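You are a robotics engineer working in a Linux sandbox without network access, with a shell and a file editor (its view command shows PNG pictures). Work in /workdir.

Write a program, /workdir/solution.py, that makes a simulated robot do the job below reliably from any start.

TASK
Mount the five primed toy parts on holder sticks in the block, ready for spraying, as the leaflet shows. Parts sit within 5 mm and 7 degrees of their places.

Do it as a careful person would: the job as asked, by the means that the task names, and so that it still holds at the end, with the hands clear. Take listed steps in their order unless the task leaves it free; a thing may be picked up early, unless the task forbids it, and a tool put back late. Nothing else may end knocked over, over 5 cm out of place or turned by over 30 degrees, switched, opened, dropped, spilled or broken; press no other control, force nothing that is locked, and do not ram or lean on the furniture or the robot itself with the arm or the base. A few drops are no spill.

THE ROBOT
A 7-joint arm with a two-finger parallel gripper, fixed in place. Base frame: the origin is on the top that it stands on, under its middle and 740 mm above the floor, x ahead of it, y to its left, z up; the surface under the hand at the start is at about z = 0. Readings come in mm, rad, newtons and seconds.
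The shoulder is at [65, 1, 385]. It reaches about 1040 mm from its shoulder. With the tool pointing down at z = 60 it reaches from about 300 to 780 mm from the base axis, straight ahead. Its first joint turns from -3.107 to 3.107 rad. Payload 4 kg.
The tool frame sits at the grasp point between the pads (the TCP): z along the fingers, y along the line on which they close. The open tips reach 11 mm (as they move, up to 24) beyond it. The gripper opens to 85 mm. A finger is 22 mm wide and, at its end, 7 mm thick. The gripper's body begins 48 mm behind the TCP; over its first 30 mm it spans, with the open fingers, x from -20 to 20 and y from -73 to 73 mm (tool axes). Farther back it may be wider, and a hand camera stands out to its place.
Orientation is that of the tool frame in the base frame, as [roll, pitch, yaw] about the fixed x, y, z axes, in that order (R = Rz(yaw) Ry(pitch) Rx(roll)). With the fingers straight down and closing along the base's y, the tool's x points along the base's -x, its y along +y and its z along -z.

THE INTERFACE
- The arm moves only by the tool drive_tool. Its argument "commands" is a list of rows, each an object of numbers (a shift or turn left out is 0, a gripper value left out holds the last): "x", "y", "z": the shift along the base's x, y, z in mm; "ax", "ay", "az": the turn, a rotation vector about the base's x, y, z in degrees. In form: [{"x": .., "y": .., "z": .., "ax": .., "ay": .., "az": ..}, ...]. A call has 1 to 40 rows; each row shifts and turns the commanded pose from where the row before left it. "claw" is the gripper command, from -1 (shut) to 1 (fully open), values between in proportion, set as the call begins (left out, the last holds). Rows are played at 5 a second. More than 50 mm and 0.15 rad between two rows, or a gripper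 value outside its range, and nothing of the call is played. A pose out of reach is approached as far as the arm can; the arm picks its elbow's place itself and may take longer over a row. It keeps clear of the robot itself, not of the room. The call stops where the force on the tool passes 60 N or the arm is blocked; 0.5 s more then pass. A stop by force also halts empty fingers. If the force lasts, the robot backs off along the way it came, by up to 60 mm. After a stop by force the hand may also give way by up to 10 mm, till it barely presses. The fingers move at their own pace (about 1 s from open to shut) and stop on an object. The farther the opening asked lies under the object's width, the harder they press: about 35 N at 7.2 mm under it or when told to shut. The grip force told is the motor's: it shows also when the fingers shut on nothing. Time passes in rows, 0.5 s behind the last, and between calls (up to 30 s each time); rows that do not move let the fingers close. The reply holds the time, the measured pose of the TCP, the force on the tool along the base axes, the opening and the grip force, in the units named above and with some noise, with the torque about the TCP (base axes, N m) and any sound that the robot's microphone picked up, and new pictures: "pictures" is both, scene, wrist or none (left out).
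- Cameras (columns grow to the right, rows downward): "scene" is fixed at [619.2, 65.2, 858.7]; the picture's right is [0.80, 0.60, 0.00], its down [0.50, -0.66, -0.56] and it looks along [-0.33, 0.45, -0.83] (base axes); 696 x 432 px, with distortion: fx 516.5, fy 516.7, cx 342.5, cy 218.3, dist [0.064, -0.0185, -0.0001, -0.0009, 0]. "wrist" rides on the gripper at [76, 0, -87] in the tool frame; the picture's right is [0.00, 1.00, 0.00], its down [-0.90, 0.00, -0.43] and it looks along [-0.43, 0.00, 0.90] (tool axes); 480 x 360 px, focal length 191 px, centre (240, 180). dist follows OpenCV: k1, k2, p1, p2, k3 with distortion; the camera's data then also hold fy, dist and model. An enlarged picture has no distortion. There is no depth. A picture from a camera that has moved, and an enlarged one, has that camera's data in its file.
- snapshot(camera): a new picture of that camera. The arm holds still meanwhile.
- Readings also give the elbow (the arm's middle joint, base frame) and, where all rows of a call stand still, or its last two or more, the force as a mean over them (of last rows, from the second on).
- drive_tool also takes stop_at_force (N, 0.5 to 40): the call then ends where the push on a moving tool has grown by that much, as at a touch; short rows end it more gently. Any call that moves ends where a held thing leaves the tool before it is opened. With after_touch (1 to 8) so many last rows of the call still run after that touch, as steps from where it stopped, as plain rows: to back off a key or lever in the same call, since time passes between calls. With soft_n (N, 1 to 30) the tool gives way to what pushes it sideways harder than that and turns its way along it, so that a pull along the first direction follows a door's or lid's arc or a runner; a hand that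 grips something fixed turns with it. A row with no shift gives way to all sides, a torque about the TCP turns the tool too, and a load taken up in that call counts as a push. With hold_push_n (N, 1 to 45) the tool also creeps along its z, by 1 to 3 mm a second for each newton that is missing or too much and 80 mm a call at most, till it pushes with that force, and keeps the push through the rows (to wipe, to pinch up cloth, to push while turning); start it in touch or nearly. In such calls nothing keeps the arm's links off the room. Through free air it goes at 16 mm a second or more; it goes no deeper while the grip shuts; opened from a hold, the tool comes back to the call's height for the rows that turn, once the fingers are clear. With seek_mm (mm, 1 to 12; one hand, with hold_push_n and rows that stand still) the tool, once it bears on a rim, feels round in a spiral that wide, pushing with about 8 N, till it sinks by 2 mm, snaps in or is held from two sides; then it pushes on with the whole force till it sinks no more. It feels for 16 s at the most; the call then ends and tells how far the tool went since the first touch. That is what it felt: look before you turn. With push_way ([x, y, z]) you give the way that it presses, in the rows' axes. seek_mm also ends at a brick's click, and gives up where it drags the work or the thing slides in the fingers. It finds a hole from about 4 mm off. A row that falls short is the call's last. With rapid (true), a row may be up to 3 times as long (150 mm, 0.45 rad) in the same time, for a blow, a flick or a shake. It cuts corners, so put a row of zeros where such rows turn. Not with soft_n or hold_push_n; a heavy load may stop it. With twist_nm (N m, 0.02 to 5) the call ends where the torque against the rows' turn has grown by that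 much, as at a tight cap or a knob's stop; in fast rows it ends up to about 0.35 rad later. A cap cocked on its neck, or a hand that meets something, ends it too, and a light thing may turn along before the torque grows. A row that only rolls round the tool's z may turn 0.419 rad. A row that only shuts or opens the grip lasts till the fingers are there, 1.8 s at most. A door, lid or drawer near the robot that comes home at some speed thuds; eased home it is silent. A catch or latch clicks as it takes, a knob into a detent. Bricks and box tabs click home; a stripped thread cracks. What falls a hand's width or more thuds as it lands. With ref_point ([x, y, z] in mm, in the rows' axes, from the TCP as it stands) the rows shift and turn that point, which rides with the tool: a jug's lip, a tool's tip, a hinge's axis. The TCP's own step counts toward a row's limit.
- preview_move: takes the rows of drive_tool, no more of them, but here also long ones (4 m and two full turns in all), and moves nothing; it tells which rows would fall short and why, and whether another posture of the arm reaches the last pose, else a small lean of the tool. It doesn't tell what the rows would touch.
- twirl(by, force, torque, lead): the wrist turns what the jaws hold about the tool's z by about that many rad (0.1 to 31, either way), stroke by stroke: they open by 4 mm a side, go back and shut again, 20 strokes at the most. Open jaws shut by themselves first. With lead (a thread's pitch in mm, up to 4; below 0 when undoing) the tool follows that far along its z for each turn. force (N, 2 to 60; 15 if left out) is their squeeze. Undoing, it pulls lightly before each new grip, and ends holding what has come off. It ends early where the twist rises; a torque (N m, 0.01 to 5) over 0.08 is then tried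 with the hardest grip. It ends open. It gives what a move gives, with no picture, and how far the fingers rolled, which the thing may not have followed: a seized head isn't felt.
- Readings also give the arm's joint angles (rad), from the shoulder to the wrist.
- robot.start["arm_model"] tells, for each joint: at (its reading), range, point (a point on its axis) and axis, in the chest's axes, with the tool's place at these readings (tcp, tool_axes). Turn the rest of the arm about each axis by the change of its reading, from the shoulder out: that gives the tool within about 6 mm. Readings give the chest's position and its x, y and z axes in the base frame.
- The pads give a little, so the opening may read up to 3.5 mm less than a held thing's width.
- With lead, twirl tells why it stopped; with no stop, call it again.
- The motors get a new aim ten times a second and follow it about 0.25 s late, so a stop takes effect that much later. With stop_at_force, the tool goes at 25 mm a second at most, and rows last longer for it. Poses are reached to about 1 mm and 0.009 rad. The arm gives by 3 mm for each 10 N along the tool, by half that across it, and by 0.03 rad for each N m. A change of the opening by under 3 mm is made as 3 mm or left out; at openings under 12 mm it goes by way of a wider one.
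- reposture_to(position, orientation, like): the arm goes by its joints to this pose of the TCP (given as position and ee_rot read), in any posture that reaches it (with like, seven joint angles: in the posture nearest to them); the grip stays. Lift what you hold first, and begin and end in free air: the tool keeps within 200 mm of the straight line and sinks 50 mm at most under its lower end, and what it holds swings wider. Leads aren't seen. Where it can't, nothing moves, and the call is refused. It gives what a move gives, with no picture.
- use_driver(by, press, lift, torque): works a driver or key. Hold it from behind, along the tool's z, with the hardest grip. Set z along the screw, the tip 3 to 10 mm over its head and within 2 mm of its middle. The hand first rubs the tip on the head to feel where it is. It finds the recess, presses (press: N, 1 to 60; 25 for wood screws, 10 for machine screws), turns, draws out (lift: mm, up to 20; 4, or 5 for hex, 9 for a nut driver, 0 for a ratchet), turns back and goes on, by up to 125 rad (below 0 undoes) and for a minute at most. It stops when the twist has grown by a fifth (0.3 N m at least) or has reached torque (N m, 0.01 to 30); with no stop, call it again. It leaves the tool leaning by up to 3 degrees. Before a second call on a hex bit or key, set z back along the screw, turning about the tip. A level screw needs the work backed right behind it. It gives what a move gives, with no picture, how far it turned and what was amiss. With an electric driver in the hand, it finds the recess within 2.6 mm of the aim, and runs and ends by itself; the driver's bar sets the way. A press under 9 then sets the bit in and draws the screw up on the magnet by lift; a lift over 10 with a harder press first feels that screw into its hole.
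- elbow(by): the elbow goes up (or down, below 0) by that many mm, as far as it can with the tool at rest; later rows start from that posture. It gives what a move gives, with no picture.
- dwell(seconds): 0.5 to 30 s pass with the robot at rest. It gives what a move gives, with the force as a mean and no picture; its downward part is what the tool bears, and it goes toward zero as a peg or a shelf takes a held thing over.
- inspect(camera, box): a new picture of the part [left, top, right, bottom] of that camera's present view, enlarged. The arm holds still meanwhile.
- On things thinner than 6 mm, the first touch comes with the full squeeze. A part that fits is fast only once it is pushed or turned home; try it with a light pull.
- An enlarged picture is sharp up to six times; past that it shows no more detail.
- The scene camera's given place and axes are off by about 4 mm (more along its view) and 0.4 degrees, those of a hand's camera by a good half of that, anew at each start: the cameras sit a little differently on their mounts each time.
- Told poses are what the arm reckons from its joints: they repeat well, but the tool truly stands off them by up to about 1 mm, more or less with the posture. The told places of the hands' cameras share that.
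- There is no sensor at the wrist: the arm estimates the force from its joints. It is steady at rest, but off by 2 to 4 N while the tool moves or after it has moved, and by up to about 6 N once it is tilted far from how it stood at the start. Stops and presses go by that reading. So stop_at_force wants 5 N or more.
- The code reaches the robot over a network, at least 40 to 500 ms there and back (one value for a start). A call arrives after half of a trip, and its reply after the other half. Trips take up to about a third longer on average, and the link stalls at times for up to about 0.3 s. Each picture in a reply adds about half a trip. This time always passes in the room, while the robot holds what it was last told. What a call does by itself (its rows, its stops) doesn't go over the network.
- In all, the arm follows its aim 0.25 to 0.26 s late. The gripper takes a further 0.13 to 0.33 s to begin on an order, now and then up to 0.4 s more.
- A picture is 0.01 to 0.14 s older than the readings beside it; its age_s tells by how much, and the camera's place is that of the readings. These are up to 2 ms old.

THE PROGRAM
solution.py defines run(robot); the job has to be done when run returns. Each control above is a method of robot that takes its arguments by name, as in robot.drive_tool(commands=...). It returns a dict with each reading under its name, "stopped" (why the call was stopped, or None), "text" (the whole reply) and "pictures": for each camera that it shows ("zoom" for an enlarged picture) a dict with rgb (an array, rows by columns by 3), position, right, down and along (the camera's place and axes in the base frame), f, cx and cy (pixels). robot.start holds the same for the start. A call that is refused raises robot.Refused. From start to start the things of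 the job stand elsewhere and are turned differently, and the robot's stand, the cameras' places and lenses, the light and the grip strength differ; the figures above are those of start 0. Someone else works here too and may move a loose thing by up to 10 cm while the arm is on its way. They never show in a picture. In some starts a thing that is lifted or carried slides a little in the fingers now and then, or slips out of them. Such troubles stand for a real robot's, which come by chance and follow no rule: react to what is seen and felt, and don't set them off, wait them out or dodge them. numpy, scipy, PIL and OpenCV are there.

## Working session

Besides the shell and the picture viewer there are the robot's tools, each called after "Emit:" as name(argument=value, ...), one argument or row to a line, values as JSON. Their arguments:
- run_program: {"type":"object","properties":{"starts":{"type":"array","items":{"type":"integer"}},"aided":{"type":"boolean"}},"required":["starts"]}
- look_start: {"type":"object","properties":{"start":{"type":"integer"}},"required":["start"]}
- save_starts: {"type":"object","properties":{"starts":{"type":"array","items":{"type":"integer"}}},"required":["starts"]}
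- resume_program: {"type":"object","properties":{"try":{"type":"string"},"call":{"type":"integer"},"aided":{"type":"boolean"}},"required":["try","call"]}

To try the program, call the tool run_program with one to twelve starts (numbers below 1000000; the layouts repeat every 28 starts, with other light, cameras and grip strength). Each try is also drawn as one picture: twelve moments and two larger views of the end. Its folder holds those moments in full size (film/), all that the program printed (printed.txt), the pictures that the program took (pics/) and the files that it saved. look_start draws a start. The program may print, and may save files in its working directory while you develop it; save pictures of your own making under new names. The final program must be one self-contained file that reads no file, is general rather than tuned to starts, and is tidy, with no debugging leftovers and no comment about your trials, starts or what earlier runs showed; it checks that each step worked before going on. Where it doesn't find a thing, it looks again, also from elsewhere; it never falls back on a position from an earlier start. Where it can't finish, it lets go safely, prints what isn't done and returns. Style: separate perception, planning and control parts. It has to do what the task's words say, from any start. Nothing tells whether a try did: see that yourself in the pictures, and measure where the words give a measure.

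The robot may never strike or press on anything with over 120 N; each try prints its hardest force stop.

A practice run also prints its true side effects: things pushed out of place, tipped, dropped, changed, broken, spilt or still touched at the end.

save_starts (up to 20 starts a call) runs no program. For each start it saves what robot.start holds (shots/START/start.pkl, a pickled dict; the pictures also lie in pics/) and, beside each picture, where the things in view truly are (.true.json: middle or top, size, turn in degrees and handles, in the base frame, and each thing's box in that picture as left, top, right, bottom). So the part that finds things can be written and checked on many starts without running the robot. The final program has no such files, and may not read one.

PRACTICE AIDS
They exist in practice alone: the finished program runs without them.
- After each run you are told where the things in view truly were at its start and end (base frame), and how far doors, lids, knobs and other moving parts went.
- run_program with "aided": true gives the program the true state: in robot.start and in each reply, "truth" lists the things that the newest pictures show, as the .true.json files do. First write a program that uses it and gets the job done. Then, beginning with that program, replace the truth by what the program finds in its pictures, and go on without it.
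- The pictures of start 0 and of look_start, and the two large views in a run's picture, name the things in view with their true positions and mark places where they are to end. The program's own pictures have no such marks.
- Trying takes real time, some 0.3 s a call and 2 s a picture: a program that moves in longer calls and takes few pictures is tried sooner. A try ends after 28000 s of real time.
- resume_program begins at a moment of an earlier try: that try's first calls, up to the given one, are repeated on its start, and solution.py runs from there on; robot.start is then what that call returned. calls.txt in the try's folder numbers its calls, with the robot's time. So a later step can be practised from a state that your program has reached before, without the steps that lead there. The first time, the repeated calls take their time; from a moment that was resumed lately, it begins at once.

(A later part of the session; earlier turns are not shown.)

```bash
cd /workdir; sed -n 400,743p src/2_perception.py
```

```text
        guesses += [Thing(BLOCK, guess.pose @ HALF_TURN) for guess in guesses]
    return best_fit(guesses, views, (12, 8, 4, 2, 1))


def apparent_shift(block, view):
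    """How far from its place one view alone sees the block."""
    seen = sweep(BLOCK, [block.pose], grid(30, 2), [view], 3)[0]
    fit({seen: Play((5, 5, 5), (0, 0, 2))}, [view], (6, 4, 2, 1))
    return seen.middle - block.middle


def shift_camera(view, apparent):
    """Moves a view's camera so that what it saw shifted by that much is seen in its place."""
    view.camera.pose = view.camera.pose @ pose_of(-apparent @ view.pose[:3, :3])


def calibrate_hand_camera(block, views):
    """Fits the hand camera's mount, and the block that it returns, to views from several sides. Each of them sees the
    block shifted by as much as the camera is off, and those shifts give the fit its start."""
    camera, shifts = views[0].camera, [apparent_shift(block, view) for view in views] + [np.zeros(3)]
    slopes = [np.c_[np.eye(3)[:, :2], -view.pose[:3, :3]] for view in views] + [0.2 * np.eye(5)[2:]]
    moves = np.linalg.lstsq(np.vstack(slopes), np.concatenate(shifts), rcond=None)[0]
    block, camera.pose = Thing(BLOCK, shifted(block.pose, [*moves[:2], 0])), camera.pose @ pose_of(moves[2:])
    fit({block: ON_THE_LEVEL, camera: HAND_CAMERA_PLAY}, views, (6, 4, 3, 2))
    block = best_fit([block, Thing(BLOCK, block.pose @ HALF_TURN)], views, (2, 1))
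    fit({block: ON_THE_LEVEL, camera: HAND_CAMERA_PLAY}, views, (2, 1, 1, 0.7))
    return block


def calibrate_scene_camera(world, wide, close):
    """Fits the scene camera's mount to a wide view of the board and a close one of the block, whose place is known."""
    shift_camera(close, apparent_shift(world.block, close))
    fit({world.block: FIXED, close.camera: SCENE_CAMERA_PLAY}, [close], (5, 3, 2))
    fit({world.block: FIXED, world.board: Play((2, 2, 0), (0, 0, 0.3)), close.camera: SCENE_CAMERA_PLAY}, [wide, close],
        (8, 5, 3, 2, 1, 1))


def find_leaflet(views, board):
    """The leaflet is a sheet that faces the first view, paler than the board and not darker."""
    def merits(things):
        face = carried(LEAFLET.solid.frame, grid((200, 140), 40) + [0, 148, 0])
        steps = tints(carried(np.array([t.pose for t in things]), face), views, board)
        paper = ((steps[..., 0] > -0.08) & (steps[..., 2] < -0.2)).sum((0, 2))
        return paper / (np.isfinite(steps[..., 0]).sum((0, 2)) + 10) + [t.match for t in things]

    turns = all_round(4)
    turns = turns[turns[:, :, 1] @ unit((board.middle - views[0].eye) * [1, 1, 0]) > 0.1]
    guesses = sweep(LEAFLET, pose_of(board.middle * [1, 1, 0], turns), grid(510, 15), views, 8, keep=200)
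    guesses = [guesses[i] for i in np.argsort(-merits(guesses))[:10]]
    best_fit(guesses, views, (15, 10, 6, 4, 2), LEAFLET_PLAY)
    return guesses[merits(guesses).argmax()]


def round_spots(views, world, known):
    """Places on the board and the table round it that hold a pale ball of a part's size, and aren't yet explained."""
    spots = []
    for tile in carried(world.board.pose, grid((480, 160), 160)):
        places = tile + grid(80, 5) @ world.board.pose[:3, :3].T
        places[:, 2] = world.floor_at(places) - 3
        spots += sweep(BALL, [pose_of(tile)], places - tile, views, 2.5, keep=40)
    spots = [s for s in spots if min(slab.solid.distance(s.middle) for slab in (world.block, world.leaflet)) > 12
             and all(np.linalg.norm(s.middle - thing.middle) > 25 for thing in known if thing.kind in PARTS)]
    spots = [s for s in spaced(spots, 30)[:12] if s.match > 0.25]
    for spot in spots:
        fit({spot: Play((5, 5, 5), (0, 0, 0))}, views, (5, 3), known)
    return [s.middle for s in spots if whiteness(s.middle, views, world.board) is not None]


def whiteness(middle, views, board):
    """Above zero for the bodies' warm white, below it for the heads' grey, None for other colours."""
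    steps = tints(middle + grid(6, 6) + UP * 5, views, board).reshape(-1, 3)
    steps = steps[steps[:, 2] < -0.18]
    if len(steps) < 5:
        return None
    brightness, _, yellow = np.median(steps, 0)
    return float(np.clip(brightness - 0.06 + 3 * (yellow + 0.365), -0.1, 0.1))


def socket_darkness(part, views):
    """From -1 to 1: whether a part's socket, where it faces a camera, looks darker than the foot round it."""
    spots, votes = carried(part.pose, np.vstack([[0, 0, 0], circle(10.5, 0, 6)[0]])), []
    for view in views:
        if dot(unit(spots[0] - view.eye), axis_of(part.pose)) > 0.3 and view.sees(spots).all():
            brightness = view.colour_at(spots)[:, 0]
            votes.append(np.clip((np.median(brightness[1:]) - brightness[0]) / 0.1 - 1, -1, 1))
    return np.mean(votes) if votes else 0.0


def identify_part(middle, views, world, kinds=PARTS, white=0.0, others=()):
    """The kind and the pose that best explain a ball at a place: upright unless the pictures say otherwise."""
    tilts = np.concatenate([all_round(20) @ pitched(np.radians(tilt)) for tilt in (35, 70, 100, 125)])
    options = []
    for kind in kinds:
        colour = white if kind is BODY else -white
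        upright = sweep(kind, [pose_of(middle * [1, 1, 0] + UP * world.floor_at(middle))], grid(6, 2), views, 1.5)[0]
        fit({upright: Play((5, 5, 0.7), (0, 0, 0))}, views, (4, 2, 1), others)
        options.append((upright.match + colour + 0.06, upright))
        if upright.match < 0.7:
            poses = pose_of(middle - tilts[:, :, 2] * (kind.waist + 1), tilts)
            guesses = best_of_each_tilt(sweep(kind, poses, grid(2.5, 2.5, (-2.5, 0, 2.5)), views, 1.5, keep=40))
            for guess in sorted(guesses, key=lambda g: -g.match - 0.1 * socket_darkness(g, views))[:3]:
                fit({guess: free_play(guess, 5, 20)}, views, (5, 3, 2, 1), others)
                if degrees_between(axis_of(guess.pose), UP) > 12:
                    options.append((guess.match + colour + 0.1 * socket_darkness(guess, views), guess))
    part = max(options, key=lambda option: option[0])[1]
    return retilted(part, views, others) if degrees_between(axis_of(part.pose), UP) > 12 else part


def cork_spots(views, world, known):
    """Places on the board and the table round it that are as red as a cork, and aren't yet explained."""
    spots = carried(world.board.pose, grid((560, 240), 3))
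    spots[:, 2] = world.floor_at(spots) + 11
    spots = spots[(world.block.solid.distance(spots) > 12) & (world.leaflet.solid.distance(spots) > 6)]
    for ball in balls_of(known):
        spots = spots[np.linalg.norm(spots - ball[:3], axis=1) > ball[3] + 3]
    redness = np.clip(tints(spots, views, world.board)[..., 1], 0, 0.3)
    redness = np.nansum(redness, 0) / (np.isfinite(redness).sum(0) + 0.3)
    spots, redness, found = spots[redness > 0.08], redness[redness > 0.08], []
    while len(spots) and len(found) < 10:
        best = max(KDTree(spots).query_ball_point(spots, 8), key=lambda near: redness[near].sum())
        if redness[best].sum() < 1.2:
            break
        found.append(np.average(spots[best], 0, redness[best]))
        far = np.linalg.norm(spots - found[-1], axis=1) > 18
        spots, redness = spots[far], redness[far]
    return found


def on_axis(thing, heights):
    return carried(thing.pose, np.outer(heights, UP))


def rod_contrast(stick, heights, views):
    """The colour of a stick's rod at some heights, less the colour beside it."""
    points, steps = on_axis(stick, heights), [np.zeros(3)]
    for view in views:
        aside = 8 * view.across(points, axis_of(stick.pose))
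        step = view.colour_at(points) - (view.colour_at(points + aside) + view.colour_at(points - aside)) / 2
        steps += list(step[view.sees(points)])
    return np.median(steps, 0)


def is_stick_coloured(stick, views, board):
    """Whether a stick's cork is redder than the board, and its rod isn't."""
    cork, rod = (tints(on_axis(stick, stick.kind.length - depths), views, board)[..., 1]
                 for depths in (np.arange(4, 15, 2), np.arange(34, 64, 3)))
    return 2 * (cork > 0.1).sum() > (cork <= 0.1).sum() and (rod < 0.07).sum() > (rod >= 0.07).sum()


def likeliest(sticks, world, others):
    """The best match, though not one that is sunk into its floor or into other things."""
    def merit(stick):
        balls = stick.balls()
        sunk = (world.floor_at(balls[:, :3]) + balls[:, 3] - balls[:, 2])[[0, -3]].max()
        return stick.match - 0.05 * max(sunk - 1.5, 0) - overlaps(stick, others)

    return max(sticks, key=merit)


def fitted(things, views, others):
    for thing in things:
        fit({thing: free_play(thing, 4, 3)}, views, (3, 2, 1.5, 1), others)
    return things


def resloped(stick, views, world, others):
    """A lying stick with its slope searched anew: it may lie flat on its floor, or with either end on something."""
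    kind, axis = stick.kind, axis_of(stick.pose)
    cork = on_axis(stick, [kind.length - 11])[0]
    rotations = yawed(np.arctan2(axis[1], axis[0]) + np.radians(range(-8, 9, 2))) @ pitched(kind.lying_tilt)
    axes = rotations[:, :, 2]
    feet = (cork - axes * (kind.length - 11)) * [1, 1, 0] + np.outer(world.floor_at(cork) + kind.depth_under(axes), UP)
    guesses = sweep(kind, pose_of(feet, rotations), grid(8, 2), views, 1.2, keep=2)
    best_fit(guesses, views, (3, 2, 1), others=others)
    if max(guess.match for guess in guesses + [stick]) < 0.42:
        poses = turned_about(stick.pose, cork, np.radians(grid((24, 8), 4)[:, :2]) @ [unit(np.cross(axis, UP)), UP])
        guesses += fitted(sweep(kind, poses, grid(6, 3, range(-6, 13, 3)), views, 1.5, keep=3), views, others)
    best = likeliest(guesses, world, others)
    return likeliest([Thing(kind, best.pose, best.match - 0.03, best.shown), stick], world, others)


def identify_stick(cork, views, world, others):
    """A lying stick with its cork at a place, as a long and as a short one, with a bonus for the likelier."""
    def lying(kind, rotations):
        return pose_of(cork - rotations[:, :, 2] * (kind.length - 11), rotations)

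    rough = sweep(SHORT, lying(SHORT, all_round(5) @ pitched(np.pi / 2)), grid(3, 3), views, 2.5)[0]
    turns = np.concatenate([yawed(np.radians([-3, 0, 3])) @ rough.pose[:3, :3] @ pitched(dip) for dip in (0, -0.06)])
    long, short = fitted([sweep(kind, lying(kind, turns), grid(4, 2, (-2, 0, 2)), views, 1.2)[0] for kind in STICKS],
                         views, others)
    if short.match < 0.38 or overlaps(short, others):
        turns = np.concatenate([all_round(5) @ pitched(np.radians(tilt)) for tilt in range(72, 109, 9)])
        guesses = sweep(SHORT, lying(SHORT, turns), grid(8, 4, range(-4, 17, 5)), views, 2, keep=30)
        short = likeliest([short] + fitted(best_of_each_tilt(guesses)[:6], views, others), world, others)
    short = resloped(short, views, world, others)
    lengthened = Thing(LONG, short.pose @ pose_of(UP * (SHORT.length - LONG.length)))
    long = likeliest([long] + fitted([lengthened], views, others), world, others)
    bonus = 0.3 * longness(long, short, views)
    return [(long, bonus), (short, -bonus)]


def longness(long, short, views):
    """Of two guesses for one stick: above zero if its rod goes on to the long one's end, else below."""
    heights = np.arange(4, 32, 3)
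    end, rest = (rod_contrast(long, heights + begin, views) for begin in (0, LONG.length - SHORT.length + 16))
    goes_on = np.clip(end @ rest / (rest @ rest + 1e-6), 0, 1)
    return np.clip(goes_on - 0.5 + 2 * (long.match / max(short.match, 0.1) - 0.88), -0.7, 0.7)


def sticks_at_block(kind, views, world, others):
    """The best matches for a stick that lies on the block or leans on it."""
    block, guesses = world.block, []
    places = carried(block.pose, grid((210, 150), 4)) * [1, 1, 0]
    floors, distances = world.floor_at(places), block.solid.distance(places + UP * (BLOCK_TOP - 10))
    for tilt in [kind.lying_tilt] + [np.radians(90 + way * slope) for way in (-1, 1) for slope in range(21, 66, 6)]:
        beside = (floors < BLOCK_TOP) & (distances < 50 * abs(np.tan(tilt)) + 10)
        near = (floors == BLOCK_TOP) if tilt == kind.lying_tilt else beside
        for rotation in all_round(6) @ pitched(tilt):
            axis = rotation[:, 2]
            pose = pose_of(-axis * [1, 1, 0] * kind.length * (axis[2] < 0) + UP * kind.depth_under(axis), rotation)
            shifts, balls = places[near] + np.outer(floors[near], UP), Thing(kind, pose).balls()[::2]
            gaps = (block.solid.distance(balls[:, :3] + shifts[:, None]) - balls[:, 3]).min(1)
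            guesses += sweep(kind, [pose], shifts[abs(gaps) < 2.5], views, 2.5)
    guesses = sorted(guesses, key=lambda guess: -guess.match)[:24]
    for guess in guesses:
        fit({guess: free_play(guess, 4, 4)}, views, (4, 3, 2, 1), others)
    return spaced([guess for guess in guesses if guess.shown > 0.8], 20)


def caught_at_seat(seated, views, others):
    """The best match for a thing that has fallen onto its seat. The higher up it has stuck, the more it may lean."""
    kind, guesses = seated.kind, []
    depth, pitch = (HOLE_DEPTH, 2) if kind in STICKS else (CORK_LENGTH, 6)
    mouth = on_axis(seated, [depth])[0]
    for lift in np.arange(0, depth - 2, 3):
        tilts = np.radians(grid(30 * pitch / (depth - lift), pitch))
        guesses += sweep(kind, turned_about(shifted(seated.pose, UP * lift), mouth, tilts), grid(2, 2), views, 1.5)
    guesses = fitted(sorted(guesses, key=lambda guess: -guess.match)[:3], views, others)
    return max(guesses, key=lambda guess: guess.evidence)


def find_rack(board, sticks):
    """The rack's frame in the board's: with x towards the far end, and with the lanes where the sticks lie."""
    along, across, _ = carried(inverse(board.pose), [stick.middle for stick in sticks]).T
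    aside = np.median((across + LANE / 2) % LANE - LANE / 2)
    return pose_of((0, aside, 0), yawed(np.pi * (np.median(along) > 0)))


def racked(thing, views, world, others):
    """A stick that lies in a lane of the rack, fitted anew as the saddles hold it. Any other thing stays as it is."""
    if thing.kind in PARTS or world.rack is None:
        return thing
    rack = world.board.pose @ world.rack
    lane = round(carried(inverse(rack), [thing.middle])[0, 1] / LANE)
    bedded = Thing(thing.kind, rack @ pose_of((RACK_END, lane * LANE, RACK_HEIGHT), pitched(-np.pi / 2)))
    if not is_near(thing, bedded, 9, 7):
        return thing
    others = [other for other in others if other is not thing]
    fit({bedded: Play((3, 2, 0.3), (0, 0, 1), rack[:3, :3])}, views, (4, 2, 1.5, 1), others)
    return bedded if bedded.match > 0.78 * thing.match else thing


def follow(thing, views, others=()):
    """A thing found again within a few mm of where it was."""
    guesses = [Thing(thing.kind, thing.pose), sweep(thing.kind, [thing.pose], grid(6, 2), views, 1.2)[0]]
    best_fit(guesses, views, (3, 2, 1, 0.7), free_play(thing, 2, 1.5), [t for t in others if t is not thing])
    return max(guesses, key=lambda guess: guess.evidence)


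def held_play(tool, scale=1.0):
    """A held thing slides between the pads and turns about the closing line, and hardly otherwise."""
    return Play((2 * scale, 0.8, 2 * scale), (1, 2 * scale, 1), tool[:3, :3])


def slid_guesses(thing, tool, views, angles, across):
    """The best matches for a held thing that has turned between the pads by one of the angles, and slid."""
    kind, axis, closing, guesses = thing.kind, axis_of(thing.pose), tool[:3, 1], []
    pivot = place_of(thing.pose) + axis * dot(place_of(tool) + axis_of(tool) * 10 - place_of(thing.pose), axis)
    for pose in turned_about(thing.pose, pivot, np.outer(np.radians(angles), closing)):
        plane = np.array([axis_of(pose), unit(np.cross(closing, axis_of(pose))), closing])
        shifts = grid((78 if kind in STICKS else 12, across), 3) @ plane
        shifts = shifts[can_be_held(kind, inverse(tool) @ shifted(pose, shifts))]
        guesses += sweep(kind, [pose], shifts, views, 1.5, keep=3)
    return sorted(guesses, key=lambda guess: -guess.match)


def without(view, sticks):
    """A view less the patches where the sticks show: a small copy of each is put right before the camera."""
    veiled = copy(view)
    veiled.add_blinds([box((-0.1, 0.1), (-0.1, 0.1), (0, stick.kind.length / 100),
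                           shifted(stick.pose, 0.99 * (view.eye - place_of(stick.pose)))) for stick in sticks])
    return veiled


def is_mix_up(guess, stick, views, others):
    """Whether a new guess at a held stick owes its lead to other sticks, or has one of the pictures against it."""
    views = [without(view, [other for other in others if other.kind in STICKS]) for view in views]
    gains = [evidence_for(guess, [view]) - evidence_for(stick, [view]) for view in views]
    return sum(gains) < 0.02 or min(gains) < -0.07


def find_held(thing, tool, views, others):
    """A held thing found again. It counts as having slid or turned only if that explains the pictures much better."""
    kind = thing.kind
    best = unmoved = best_fit([Thing(kind, thing.pose)], views, (3, 2, 1, 0.7), held_play(tool))
    to_beat = evidence_for(best, views) + 0.06
    searches = ([0], 0 if kind in STICKS else 6, 0.4), (range(-48, 49, 6), 9, 0.25), (range(-120, 121, 4), 18, 0.0)
    for angles, across, enough in searches:
        for guess in slid_guesses(thing, tool, views, angles, across)[:3 + across // 3]:
            fit({guess: held_play(tool, 2)}, views, (4, 2, 1, 0.7))
            evidence = evidence_for(guess, views)
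            if (evidence > to_beat and is_borne_out(guess, views, 0.25)
                    and can_be_held(kind, inverse(tool) @ guess.pose)
                    and (kind in PARTS or not is_mix_up(guess, unmoved, views, others))):
                best, to_beat = guess, evidence
        if kind in PARTS:
            best = retilted(best, views)
            to_beat = evidence_for(best, views) + 0.12
        if min(clear_matches(best, views).values(), default=1) > enough:
            break
    return best


def clear_matches(thing, views):
    """A thing's match in each view that shows a fair part of it, also by the measure of the best view."""
    looks = {view: match_of(thing, [view]) for view in views}
    fair = max([0.1] + [0.25 * shown for _, shown in looks.values()])
    return {view: match for view, (match, shown) in looks.items() if shown >= fair}


def is_refuted(thing, views):
    """Whether a view has a thing neither in its place nor a trifle aside."""
    return any(match < 0.17 and seen_alone(thing, view).match < 0.45
               for view, match in clear_matches(thing, views).items())


def is_borne_out(thing, views, least):
    return min(clear_matches(thing, views).values(), default=0) > least


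def has_gone(thing, views, others):
    """Whether a camera looks at a thing's place and none sees it there."""
    looks = [match_of(thing, [view], others, slack=1.5) for view in views]
    return any(shown > 0.75 for _, shown in looks) and not any(match > 0.25 for match, _ in looks)
```

```bash
cd /workdir; cat src/4_control.py; cat wrapper_last.py; cat dev.py; cat runs/052_start235/printed.txt; sed -n 255,306p src/3_planning.py
```

```text
# ======================================================================================================================
# Control
# ======================================================================================================================

class Trouble(Exception):
    """A step didn't work out."""


class Arm:
    """Moves the arm and the fingers, and keeps their latest readings."""

    def __init__(self, robot):
        self.robot = robot
        self.kinematics = Kinematics(robot.start)
        self.read(robot.start)

    def read(self, reply):
        self.pose = pose_of(reply["position"], Rotation.from_euler("xyz", reply["ee_rot"]).as_matrix())
        self.angles = np.array(reply["joint angles"])
        self.opening, self.stopped, self.force = reply["opening"], reply["stopped"], np.linalg.norm(reply["force"])

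    def glide(self, target, pace=20.0, **options):
        """Goes straight to a pose nearby, by `pace` mm a row. Returns whether nothing stopped it."""
        shift, rotation = pose_error(self.pose, target)
        count = int(min(max(np.linalg.norm(shift) / pace, np.linalg.norm(rotation) / 0.08) + 1, 38))
        row = dict(zip(("x", "y", "z", "ax", "ay", "az"), map(float, np.r_[shift, np.degrees(rotation)] / count)))
        self.read(self.robot.drive_tool(commands=[row] * count + [{"x": 0.0}], **options))
        return not self.stopped

    def settle(self, target):
        """Goes to a pose nearby and corrects what is left, but not against a touch. Returns whether it got there."""
        for _ in range(3):
            if self.force > 10 or not self.glide(target):
                return False
            shift, rotation = map(np.linalg.norm, pose_error(self.pose, target))
            if shift < 0.4 and rotation < 0.006:
                break
        return shift < 2.5 and rotation < 0.025

    def swing(self, angles, splits=2):
        """Moves the joints straight to the angles: in halves if that is refused, and by rows where a short piece is.
        Returns whether it got there."""
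        pose = self.kinematics.forward(angles)[0]
        try:
            self.read(self.robot.reposture_to(position=place_of(pose).tolist(), like=angles.tolist(),
                                              orientation=Rotation.from_matrix(pose[:3, :3]).as_euler("xyz").tolist()))
        except self.robot.Refused:
            if not splits:
                return self.glide(pose) and abs(self.angles - angles).max() < 0.6
            return self.swing((self.angles + angles) / 2, splits - 1) and self.swing(angles, splits - 1)
        return not self.stopped

    def open_to(self, width):
        self.read(self.robot.drive_tool(commands=[{"x": 0.0}], claw=float(np.clip(width / 42.5 - 1, -1, 1))))

    def solids(self):
        """The hand and the arm as boxes."""
        fingers, rest = hand_boxes(self.opening)
        boxes = [b.grown(1.5).moved(self.pose) for b in fingers + rest + [HAND_CAMERA_BOX]]
        joints = [self.kinematics.shoulder, *self.kinematics.links(self.angles)[1:]]
        for a, b in zip(joints, joints[1:]):
            frame = pose_of(a, aligning(UP, unit(b - a)))
            boxes.append(box((-55, 55), (-55, 55), (-45, np.linalg.norm(b - a) + 45), frame))
        return boxes + [ARM_BASE]


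class Eyes:
    """Takes pictures with the two cameras."""

    def __init__(self, robot, arm):
        self.robot, self.arm = robot, arm
        self.scene, self.wrist = Camera("scene"), Camera("wrist")
        self.wrist_mount = inverse(arm.pose) @ self.lens(self.wrist, as_at_start=True).told

    def lens(self, camera, as_at_start=False):
        lens = Lens(self.robot.start["pictures"][camera.name], camera, self.arm.solids())
        if camera is self.wrist and not as_at_start:
            lens.told = self.arm.pose @ self.wrist_mount
        return lens

    def look(self, camera, points=None, margin=15.0):
        """A new picture, enlarged to show the points and some mm round them."""
        lens = self.lens(camera)
        if points is not None:
            pixels, rim = lens.project(points), margin / lens.pixel_size(points)[:, None]
            low, high = np.clip([(pixels - rim).min(0), (pixels + rim).max(0)], 0, lens.size)
            size = lens.size * max(((high - low) / lens.size).max(), 1 / 6)
            if size[0] < 0.93 * lens.size[0]:
                corner = np.clip((low + high - size) / 2, 0, lens.size - size)
                window = np.round([*corner, *corner + size]).astype(int).tolist()
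                return View(self.robot.inspect(camera=camera.name, box=window)["pictures"]["zoom"], camera, lens.blinds)
        return View(self.robot.snapshot(camera=camera.name)["pictures"][camera.name], camera, lens.blinds)
import sys; sys.path.insert(0,'/workdir')
import dev
from dev import run
dev.TROUBLES=12
"""Development wrapper: logs what the job does and keeps every view with the fits made on it."""
import sys,time,pickle,traceback; sys.path.insert(0,'/workdir')
import sol, viz
from viz import *
TROUBLES=6; RESUME=None; LOG=None; T0=time.time()
def log(*a):
    print(f'{time.time()-T0:5.0f}',*a,file=LOG,flush=True)
def fmt(x):
    if isinstance(x,Thing): return f'{x.kind.name[:5]}@{x.middle.round(1)}t{degrees_between(axis_of(x.pose),UP):.1f}m{x.match:.2f}s{x.shown:.1f}'
    return str(x)
STATE={'n':0,'depth':0,'job':None}
def save(tag,views,things,others=()):
    ims=[]
    for v in views[:6]:
        im=draw(v,things,balls=()); ims.append(cv2.resize(im,(int(im.shape[1]*360/im.shape[0]),360),interpolation=cv2.INTER_AREA))
    STATE['n']+=1; name=f'o{STATE["n"]:03d}_{tag}'; mont(ims,min(len(ims),3),name+'.jpg'); return name
def wrap_fn(name,views_at):
    f=getattr(sol,name)
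    def g(*a,**k):
        r=f(*a,**k); vs=a[views_at]
        extra=''
        if name in('find_held','follow'): extra='moved '+str((r.middle-a[0].middle).round(1))+f' {degrees_between(axis_of(r.pose),axis_of(a[0].pose)):.1f}deg per view '+str(np.round([match_of(r,[v]) for v in vs],2).tolist())
        tag=save(name,vs,[r]); log('   ',name,fmt(r),extra,tag)
        if name in('find_block','find_leaflet'): pickle.dump(dict(views=[pack(v) for v in vs],board=a[1].pose),open(tag+'.pkl','wb'))
        if name=='find_held': pickle.dump(dict(kind=a[0].kind.name,pose=a[0].pose,tool=a[1],views=[pack(v) for v in vs]),open(tag+'.pkl','wb'))
        return r
    setattr(sol,name,g)
for n,i in (('find_board',0),('find_block',0),('find_leaflet',0),('identify_part',1),('follow',1),('find_held',2)): wrap_fn(n,i)
_is=sol.identify_stick
def is_(cork,views,world,others):
    r=_is(cork,views,world,others); log('    stick',cork.round(0),fmt(r[0][0]),fmt(r[1][0]),f'bonus {r[0][1]:.2f}'); return r
sol.identify_stick=is_
_rf=Job.refind_slabs
def rf_(self,views):
    b0=self.world.board; _rf(self,views); STATE['n']+=1; STATE['views']=views
    log('  board',(self.world.board.middle-b0.middle).round(1),f'{self.world.board.match:.2f}',f'o{STATE["n"]:03d}_stock.pkl')
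    pickle.dump(dict(views=[pack(v) for v in views],world=pack_world(self.world)),open(f'o{STATE["n"]:03d}_stock.pkl','wb'))
Job.refind_slabs=rf_
_fit=sol.fit
def fit_(plays,views,reaches,others=()):
    before={b:b.pose.copy() for b in plays}; _fit(plays,views,reaches,others)
    if len(plays)>1:
        th=[b for b in plays if isinstance(b,Thing)]
        log('    joint',' | '.join((fmt(b) if b in th else b.name)+' d'+str((place_of(b.pose)-place_of(before[b])).round(1))+f'{np.degrees(np.linalg.norm(pose_error(b.pose,before[b])[1])):.1f}' for b in plays),save('joint',views,th))
sol.fit=fit_
_gone=sol.has_gone
def gone_(thing,views,others):
    r=_gone(thing,views,others); looks=[match_of(thing,[v],others,slack=1.5) for v in views]
    if r or (max(l[1] for l in looks)>.75 and max(l[0] for l in looks)<.35): log('    gone?',r,fmt(thing),np.round(looks,2).tolist(),save('gone',views,[thing]))
    return r
sol.has_gone=gone_
def wrap_m(cls,name,after=None):
    f=getattr(cls,name)
    def g(self,*a,**k):
        if not after: log(name,*[fmt(x) if isinstance(x,Thing) else getattr(x,'name',x if isinstance(x,(int,float)) else '') for x in a])
        r=f(self,*a,**k)
        if after: after(self,r,*a,**k)
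        return r
    setattr(cls,name,g)
for n in ('survey','get_bearings','mount','set_down','wind_up','examine_held'): wrap_m(Job,n)
wrap_m(Job,'measure_held',lambda s,r,v:s.in_doubt and log('  DOUBT'))
FORCE_EXAMINE=False; SEEN_KINDS=set()
def force(s,r,g):
    kind=g.thing.kind
    if FORCE_EXAMINE and s.held and kind not in SEEN_KINDS: SEEN_KINDS.add(kind); s.in_doubt=True
wrap_m(Job,'fetch',force)
wrap_m(Job,'take_stock',lambda s,r,again:log('  stock',[fmt(t) for t in s.world.loose],[(k[0].name[:5],k[1]) for k in s.world.mounted],save('found',STATE['views'],s.world.things)))
_fetch=Job.fetch
def fetch_(s,g):
    log('fetch',fmt(g.thing),'open',g.opening,'due',s.is_due,'held',place_of(g.held.pose).round(0),axis_of(g.held.pose).round(2)); return _fetch(s,g)
Job.fetch=fetch_
wrap_m(Job,'nudge',lambda s,r,p:log('NUDGE',place_of(p.stance.pose).round(0),axis_of(p.stance.pose).round(2),p.shift.round(0)))
wrap_m(Arm,'settle',lambda s,r,t:r or log('  UNSETTLED',pose_error(s.pose,t),s.force,s.angles))
wrap_m(Job,'travel',lambda s,r,st:log(f'  travel cost {st.cost:.1f} tilt {degrees_between(axis_of(st.pose),-UP):.0f}',s.arm.angles))
wrap_m(Job,'push_home',lambda s,r,mouth,seat:log('  push',r,'foot-seat',(place_of(s.carried_thing().pose)-seat).round(1),'F',STATE['last'].get('force')))
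wrap_m(Job,'book',lambda s,r,t,hole:log('  book',t.kind.name,hole,(t.kind,hole) in s.world.mounted,(t.middle-s.world.seat(t.kind,hole)-UP*t.kind.waist).round(1),f'{degrees_between(axis_of(t.pose),UP):.1f}'))
DROPS={}; TRIP=[0]
def inject(name,where):
    f=getattr(Job,name)
    def g(self,*a,**k):
        d=DROPS.get(TRIP[0])
        if where=='pick': TRIP[0]+=1; r=f(self,*a,**k); d=DROPS.get(TRIP[0])
        if d and d[0]==where and self.held:
            del DROPS[TRIP[0]]; log('INJECT DROP',d); STATE['dropped']=self.held.kind
            to=np.array(d[1],float)@(self.world.block.pose[:3,:3].T if where=='seat' else np.eye(3))
            self.arm.glide(shifted(self.arm.pose,to))
            if len(d)>2: self.arm.glide(turned_about(self.arm.pose,place_of(self.arm.pose),self.arm.pose[:3,1]*d[2]))
            if where=='push':
                self.arm.open_to(open_width(self.held.kind)); self.arm.opening=0; self.check_grip()
            self.arm.open_to(open_width(self.held.kind)); self.arm.open_to(0); self.check_grip()
        return r if where=='pick' else f(self,*a,**k)
    setattr(Job,name,g)
inject('fetch','pick'); inject('sight_seat','seat')
FORCE_PUSH=False
_cg=Planner.choose_grasp
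def cg_(s,w,things,near,may_mount=True,tight=False):
    if FORCE_PUSH and STATE.get('dropped') and len(things)<=1 and things and things[0].kind is STATE['dropped']: return None
    if FORCE_PUSH and STATE.get('dropped') and not may_mount: return None
    return _cg(s,w,things,near,may_mount,tight)
Planner.choose_grasp=cg_
wrap_m(Job,'nudge',lambda s,r,p:STATE.pop('dropped',None))
_sab=sol.sticks_at_block
def sab_(kind,views,world,others):
    r=_sab(kind,views,world,others); log('    at_block',[fmt(t) for t in r[:3]],save('at_block',views,r[:3])); return r
sol.sticks_at_block=sab_
class Spy:
    def __init__(s,r): s.r=r; s.start=r.start; s.Refused=r.Refused; s.n=0
    def __getattr__(s,name):
        f=getattr(s.r,name)
        def g(**k):
            s.n+=1
            try: r=f(**k)
            except s.r.Refused as e: log(f'   #{s.n} REFUSED',name,str(e)[:200]); raise
            if 'position' in r:
                STATE['last']=r
                keys=('time_s','position','ee_rot','force','ft_torque','opening','grasp_force','joint angles','elbow','chest','joints allow')
                extra=[l for l in r['text'].split('\n') if l and not l.startswith(keys)] if name!='snapshot' else []
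                extra=[l for l in extra if not l.startswith(('mean force','stopped in','stops so far'))]
                if r['stopped'] or 'claw' in k or extra or max(map(abs,r['force']))>9: log(f'   #{s.n} {name} t{r["time_s"]:.0f}',r['position'],'open',r['opening'],'F',r['force'],(r['stopped'] or '')[:70],' '.join(l for l in extra if not l.startswith(('mean force','stopped in')))[:200])
            return r
        return g
def run(robot):
    global LOG,T0
    LOG=open('log.txt','w'); T0=time.time(); said=[]
    def say(*a): log('PRINT',*a); said.append(' '.join(map(str,a)))
    sol.print=say; Job.MOST_TROUBLES=TROUBLES
    try:
        spy=Spy(robot)
        if RESUME:
            now=spy.start; spy.start=pickle.load(open(f'/workdir/shots/{RESUME[0]}/start.pkl','rb')); j=Job(spy); j.arm.read(now)
            d=pickle.load(open('/workdir/runs/'+RESUME[1],'rb')); j.world=unpack_world(d['world']); j.calibrated=True
            j.eyes.wrist.pose,j.eyes.scene.pose=d['views'][0]['cam'][1],d['views'][1]['cam'][1]
            for k in j.world.mounted: j.mountings[k]=1; j.tried_seats.add(k)
            j.run()
        else: sol.run(spy)
    except Exception: log(traceback.format_exc()); print(traceback.format_exc()[-600:])
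    print('; '.join(s for s in said if not s.startswith('Mounted')),f'[{time.time()-T0:.0f}s]')
_rk=sol.racked
def rk_(thing,views,world,others):
    r=_rk(thing,views,world,others)
    if thing.kind in STICKS: log('    racked',fmt(thing),'->',fmt(r) if r is not thing else 'same')
    return r
sol.racked=rk_
_cas=sol.caught_at_seat
def cas_(seated,views,others):
    t=time.time(); r=_cas(seated,views,others); log('    caught',fmt(r),'off',(r.middle-seated.middle).round(1),'per view',np.round([match_of(r,[v],others) for v in views],2).tolist(),f'{time.time()-t:.1f}s',save('caught',views,[r])); return r
sol.caught_at_seat=cas_
inject('push_home','push')
Trouble: the short stick doesn't go onto its seat
Trouble: the short stick doesn't go onto its seat
Trouble: the short stick has left the fingers
Not all things are in sight.
Not all things are in sight.
Not mounted: 1 x short stick, 1 x body
            room = cork_room(kind, inverse(poses) @ thing.pose)
            costs += np.where(room > 1, np.maximum(4 - room, 0) / 3, np.inf)
        poses, costs = poses[np.isfinite(costs)], costs[np.isfinite(costs)]
        hovers = np.concatenate([shifted(poses, UP * self.HOVER), shifted(poses, -axis_of(poses) * self.HOVER)])
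        found = self.stances(Space(world, [thing]), np.concatenate([poses, poses]), hovers, opening, near,
                             np.r_[costs, costs + 1], kind.width, keep=150)
        return [Grasp(stance, thing, opening) for stance in found]

    @staticmethod
    def adjusted(world, grasp, thing):
        """A grasp's tool pose for its thing found a little off, with the finger tips still clear of the floor."""
        planned = grasp.thing
        change = pose_of(thing.middle, aligning(axis_of(planned.pose), axis_of(thing.pose))) @ pose_of(-planned.middle)
        pose = change @ grasp.stance.pose
        return shifted(pose, UP * max(1 - Space(world).hand_room(pose, grasp.opening, thing.kind.width)[0], 0))

    @staticmethod
    def grip_heights(kind, tight):
        if kind in PARTS:
            return [kind.waist]
        return np.arange(3, kind.length - 28, 5) if tight else kind.waist + np.array([-24, -12, -6, -3, 0, 3, 7])

    @staticmethod
    def grip_depth(world, kind, at, opening):
        """How far beyond the TCP the gripped spot lies when the fingers reach as deep as the floor lets them."""
        fingers, _ = hand_boxes(opening, kind.width)
        corners = carried(at, np.vstack([b.rim_points(100) for b in fingers]))
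        too_low = world.floor_at(corners) + (2.0 if kind in STICKS else 3.5) - corners[..., 2]
        return np.maximum(too_low.max(-1) / -axis_of(at)[:, 2], 8.0)

    @staticmethod
    def shallow_cost(kind, depth, rotation, axis):
        """The cost of holding a thing near the rim of the pads."""
        inside = finger_reach(kind.width) - depth
        if kind in PARTS:
            return np.where(inside > 3, np.maximum(10 - inside, 0) / 5, np.inf)
        across = abs(rotation[..., 2] @ axis)
        corner = inside * np.sqrt(1 - across ** 2) + 11 * across
        return np.where(corner > 4.5, np.maximum(11 - corner, 0) / 2.5, np.inf)

    def push_lines(self, space, thing):
        """Ways to push a lying thing: cost, start and shift. The cost is low if that would give it room all round."""
        kind, axis, balls = thing.kind, axis_of(thing.pose), thing.balls()
        middle, along = kind.length / 2, unit(axis * [1, 1, 0])
        lines = [(kind.waist + 1, way, 0.0, 42) for way in circle(1, 0, 12)[0]]  # height, way, swing and run-up
        if kind in STICKS:
            lines = [(0, along, 0.0, 20), (kind.length, -along, 0.0, 20)]
            for height, side in product(np.linspace(8, kind.length - 8, 5), (-1, 1)):
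                swing = 12 * (height - middle) / kind.length ** 2
                lines.append((height, side * np.cross(UP, along), swing, 21 + kind.radius_at(height)))
        for (height, way, swing, lead), length in product(lines, (12, 25, 40)):
            shares = (1 + swing * (kind.balls[:, 0] - middle)) / (1 + swing * (height - middle))
```

```bash
cd /workdir; ls runs/052_start235 | head; ls runs/052_start235/pics | wc -l; sed -n 160,285p runs/052_start235/calls.txt | cut -c1-170; cat probe.py
```

```text
calls.txt
film
film.png
pics
printed.txt
solution.py
492
160 306.2 s drive_tool
161 308.7 s drive_tool
162 309.9 s drive_tool
163 311.4 s drive_tool
164 312.9 s drive_tool
165 314.4 s drive_tool
166 314.5 s inspect
167 314.8 s inspect
168 320.3 s reposture_to
169 322.4 s reposture_to
170 327.1 s reposture_to
171 327.2 s snapshot
172 327.5 s inspect
173 327.8 s inspect
174 328.1 s inspect
175 330.8 s drive_tool
176 331.0 s inspect
177 331.3 s inspect
178 332.7 s drive_tool
179 333.8 s drive_tool
180 334.9 s drive_tool
181 336.9 s drive_tool
182 338.0 s drive_tool
183 339.3 s drive_tool
184 339.4 s inspect
185 339.7 s inspect
186 341.1 s drive_tool
187 342.1 s drive_tool
188 343.2 s drive_tool
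189 345.3 s drive_tool
190 346.3 s drive_tool
191 347.6 s drive_tool
192 347.8 s inspect
193 348.1 s inspect
194 349.4 s drive_tool
195 350.5 s drive_tool
196 351.6 s drive_tool
197 353.7 s drive_tool
198 354.8 s drive_tool
199 355.9 s drive_tool
200 358.0 s reposture_to
201 360.8 s reposture_to
202 363.5 s reposture_to
203 363.7 s inspect
204 363.9 s inspect
205 364.2 s inspect
206 364.4 s inspect
207 364.7 s inspect
208 365.0 s inspect
209 365.4 s inspect
210 365.6 s inspect
211 371.8 s reposture_to
212 371.9 s inspect
213 372.2 s inspect
214 377.6 s reposture_to
215 379.5 s reposture_to
216 380.5 s reposture_to
217 380.7 s snapshot
218 381.0 s inspect
219 381.3 s inspect
220 381.6 s inspect
221 383.9 s drive_tool
222 384.1 s inspect
223 384.4 s inspect
224 385.8 s drive_tool
225 386.9 s drive_tool
226 388.0 s drive_tool
227 390.0 s drive_tool
228 391.1 s drive_tool
229 392.4 s drive_tool
230 392.6 s inspect
231 392.8 s inspect
232 394.4 s drive_tool
233 395.5 s drive_tool
234 396.6 s drive_tool
235 398.7 s drive_tool
236 399.7 s drive_tool
237 401.0 s drive_tool
238 401.2 s inspect
239 401.4 s inspect
240 402.8 s drive_tool
241 404.1 s drive_tool
242 406.1 s drive_tool
243 407.2 s drive_tool
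244 408.5 s drive_tool
245 408.6 s inspect
246 408.9 s inspect
247 410.2 s drive_tool
248 411.4 s drive_tool
249 412.4 s drive_tool
250 414.5 s drive_tool
251 415.6 s drive_tool
252 416.9 s drive_tool
253 417.0 s inspect
254 417.3 s inspect
255 418.7 s drive_tool
256 419.7 s drive_tool
257 420.8 s drive_tool
258 422.9 s drive_tool
259 423.9 s drive_tool
260 425.0 s drive_tool
261 426.8 s reposture_to
262 431.0 s reposture_to
263 431.2 s inspect
264 431.4 s inspect
265 431.7 s inspect
266 432.0 s inspect
267 432.2 s inspect
268 432.5 s inspect
269 432.9 s inspect
270 433.2 s inspect
271 438.4 s reposture_to
272 441.2 s reposture_to
273 443.2 s reposture_to
274 443.4 s inspect
275 443.6 s inspect
276 447.3 s reposture_to
277 448.7 s reposture_to
278 450.6 s drive_tool
279 452.0 s drive_tool
280 452.9 s drive_tool
281 456.1 s reposture_to
282 456.3 s inspect
283 456.5 s inspect
284 456.8 s inspect
285 457.0 s inspect
def run(robot):
    s = robot.start
    print(s["time_s"], s["position"], s["ee_rot"], s["force"], s["opening"], s["stopped"], s["joint angles"], [l for l in s["text"].split("\n") if "heard" in l])
    r = robot.snapshot(camera="wrist")
    for t in r.get("truth", []) if isinstance(r.get("truth"), list) else r["truth"].get("things", []):
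        if "short" in t["name"] or "block" in t["name"]:
            print({k: v for k, v in t.items() if k not in ("box", "size")})
```

```bash
cd /workdir; cat pm.py; python3 - <<'E'
import re
n=0;out=[]
for l in open('runs/052_start235/calls.txt'):
    p=l.split()
    if p[-1] in('inspect','snapshot'):
        n+=1; out.append((p[0],n))
print([o for o in out if 150<int(o[0])<290])
E
ls runs/052_start235/pics | sed -n 1,12p; ls runs/052_start235/pics | tail -4; cat runs/053_start235/printed.txt | cut -c1-600
```

```text
"""pm.py RUN name lo hi [cols] [w] : montage of the program's pictures lo..hi"""
import sys,glob,os,cv2,numpy as np
run,name,lo,hi=sys.argv[1],sys.argv[2],int(sys.argv[3]),int(sys.argv[4]); cols=int(sys.argv[5]) if len(sys.argv)>5 else 6; w=int(sys.argv[6]) if len(sys.argv)>6 else 300
pics=sorted((int(os.path.basename(p).split('_')[0]),p) for p in glob.glob(f'/workdir/runs/{run}/pics/*.png'))
ims=[]
for n,p in pics:
    if lo<=n<=hi:
        im=cv2.resize(cv2.imread(p),(w,int(w*.7)),interpolation=cv2.INTER_AREA); cv2.putText(im,str(n),(3,16),0,.6,(255,255,0),2); ims.append(im)
while len(ims)%cols: ims.append(ims[0]*0)
cv2.imwrite(f'/workdir/my/{name}.png',np.vstack([np.hstack(ims[i:i+cols]) for i in range(0,len(ims),cols)]))
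[('151', 68), ('156', 69), ('157', 70), ('158', 71), ('159', 72), ('166', 73), ('167', 74), ('171', 75), ('172', 76), ('173', 77), ('174', 78), ('176', 79), ('177', 80), ('184', 81), ('185', 82), ('192', 83), ('193', 84), ('203', 85), ('204', 86), ('205', 87), ('206', 88), ('207', 89), ('208', 90), ('209', 91), ('210', 92), ('212', 93), ('213', 94), ('217', 95), ('218', 96), ('219', 97), ('220', 98), ('222', 99), ('223', 100), ('230', 101), ('231', 102), ('238', 103), ('239', 104), ('245', 105), ('246', 106), ('253', 107), ('254', 108), ('263', 109), ('264', 110), ('265', 111), ('266', 112), ('267', 113), ('268', 114), ('269', 115), ('270', 116), ('274', 117), ('275', 118), ('282', 119), ('283', 120), ('284', 121), ('285', 122), ('286', 123), ('287', 124), ('288', 125), ('289', 126)]
000_scene.json
000_scene.png
000_wrist.json
000_wrist.png
002_scene.json
002_scene.png
008_scene.json
008_scene.png
009_wrist.json
009_wrist.png
011_wrist.json
011_wrist.png
566_zoom.json
566_zoom.png
567_zoom.json
567_zoom.png
333.8 [440.3, 404.1, 99.5] [-3.129, 0.953, -1.035] [1.0, 0.5, 1.7] 7.5 None [0.358, 1.159, 0.014, 1.475, -1.117, 1.126, -0.548] []
{'name': 'stick block', 'centre': [408.0, 385.0, 32.0], 'yaw': 89.0, 'tilt': 0, 'foot_top_z': [12.0, 52.0]}
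{'name': 'short holder stick', 'centre': [433.0, 416.0, 96.0], 'yaw': -45.0, 'tilt': 5, 'foot_top_z': [55.0, 138.0]}
{'name': 'short holder stick', 'centre': [390.0, 194.0, 25.0], 'yaw': 179.0, 'tilt': 90, 'foot_top_z': [14.0, 36.0]}
```

```bash
cd /workdir; python3 - <<'E'
import glob,os,cv2,numpy as np
pics=sorted((int(os.path.basename(p).split('_')[0]),p) for p in glob.glob('runs/052_start235/pics/*.png'))
pics=[p for p in pics if p[0]>0]
sel=[73,74,77,78,79,80,93,94,97,98,99,100]
ims=[]
for i in sel:
    n,p=pics[i-1]; im=cv2.resize(cv2.imread(p),(480,330),interpolation=cv2.INTER_AREA); cv2.putText(im,f'{i}:{n}',(3,16),0,.6,(255,255,0),2); ims.append(im)
cv2.imwrite('my/f235.png',np.vstack([np.hstack(ims[i:i+4]) for i in range(0,12,4)]))
E
```

```text
(no output)
```

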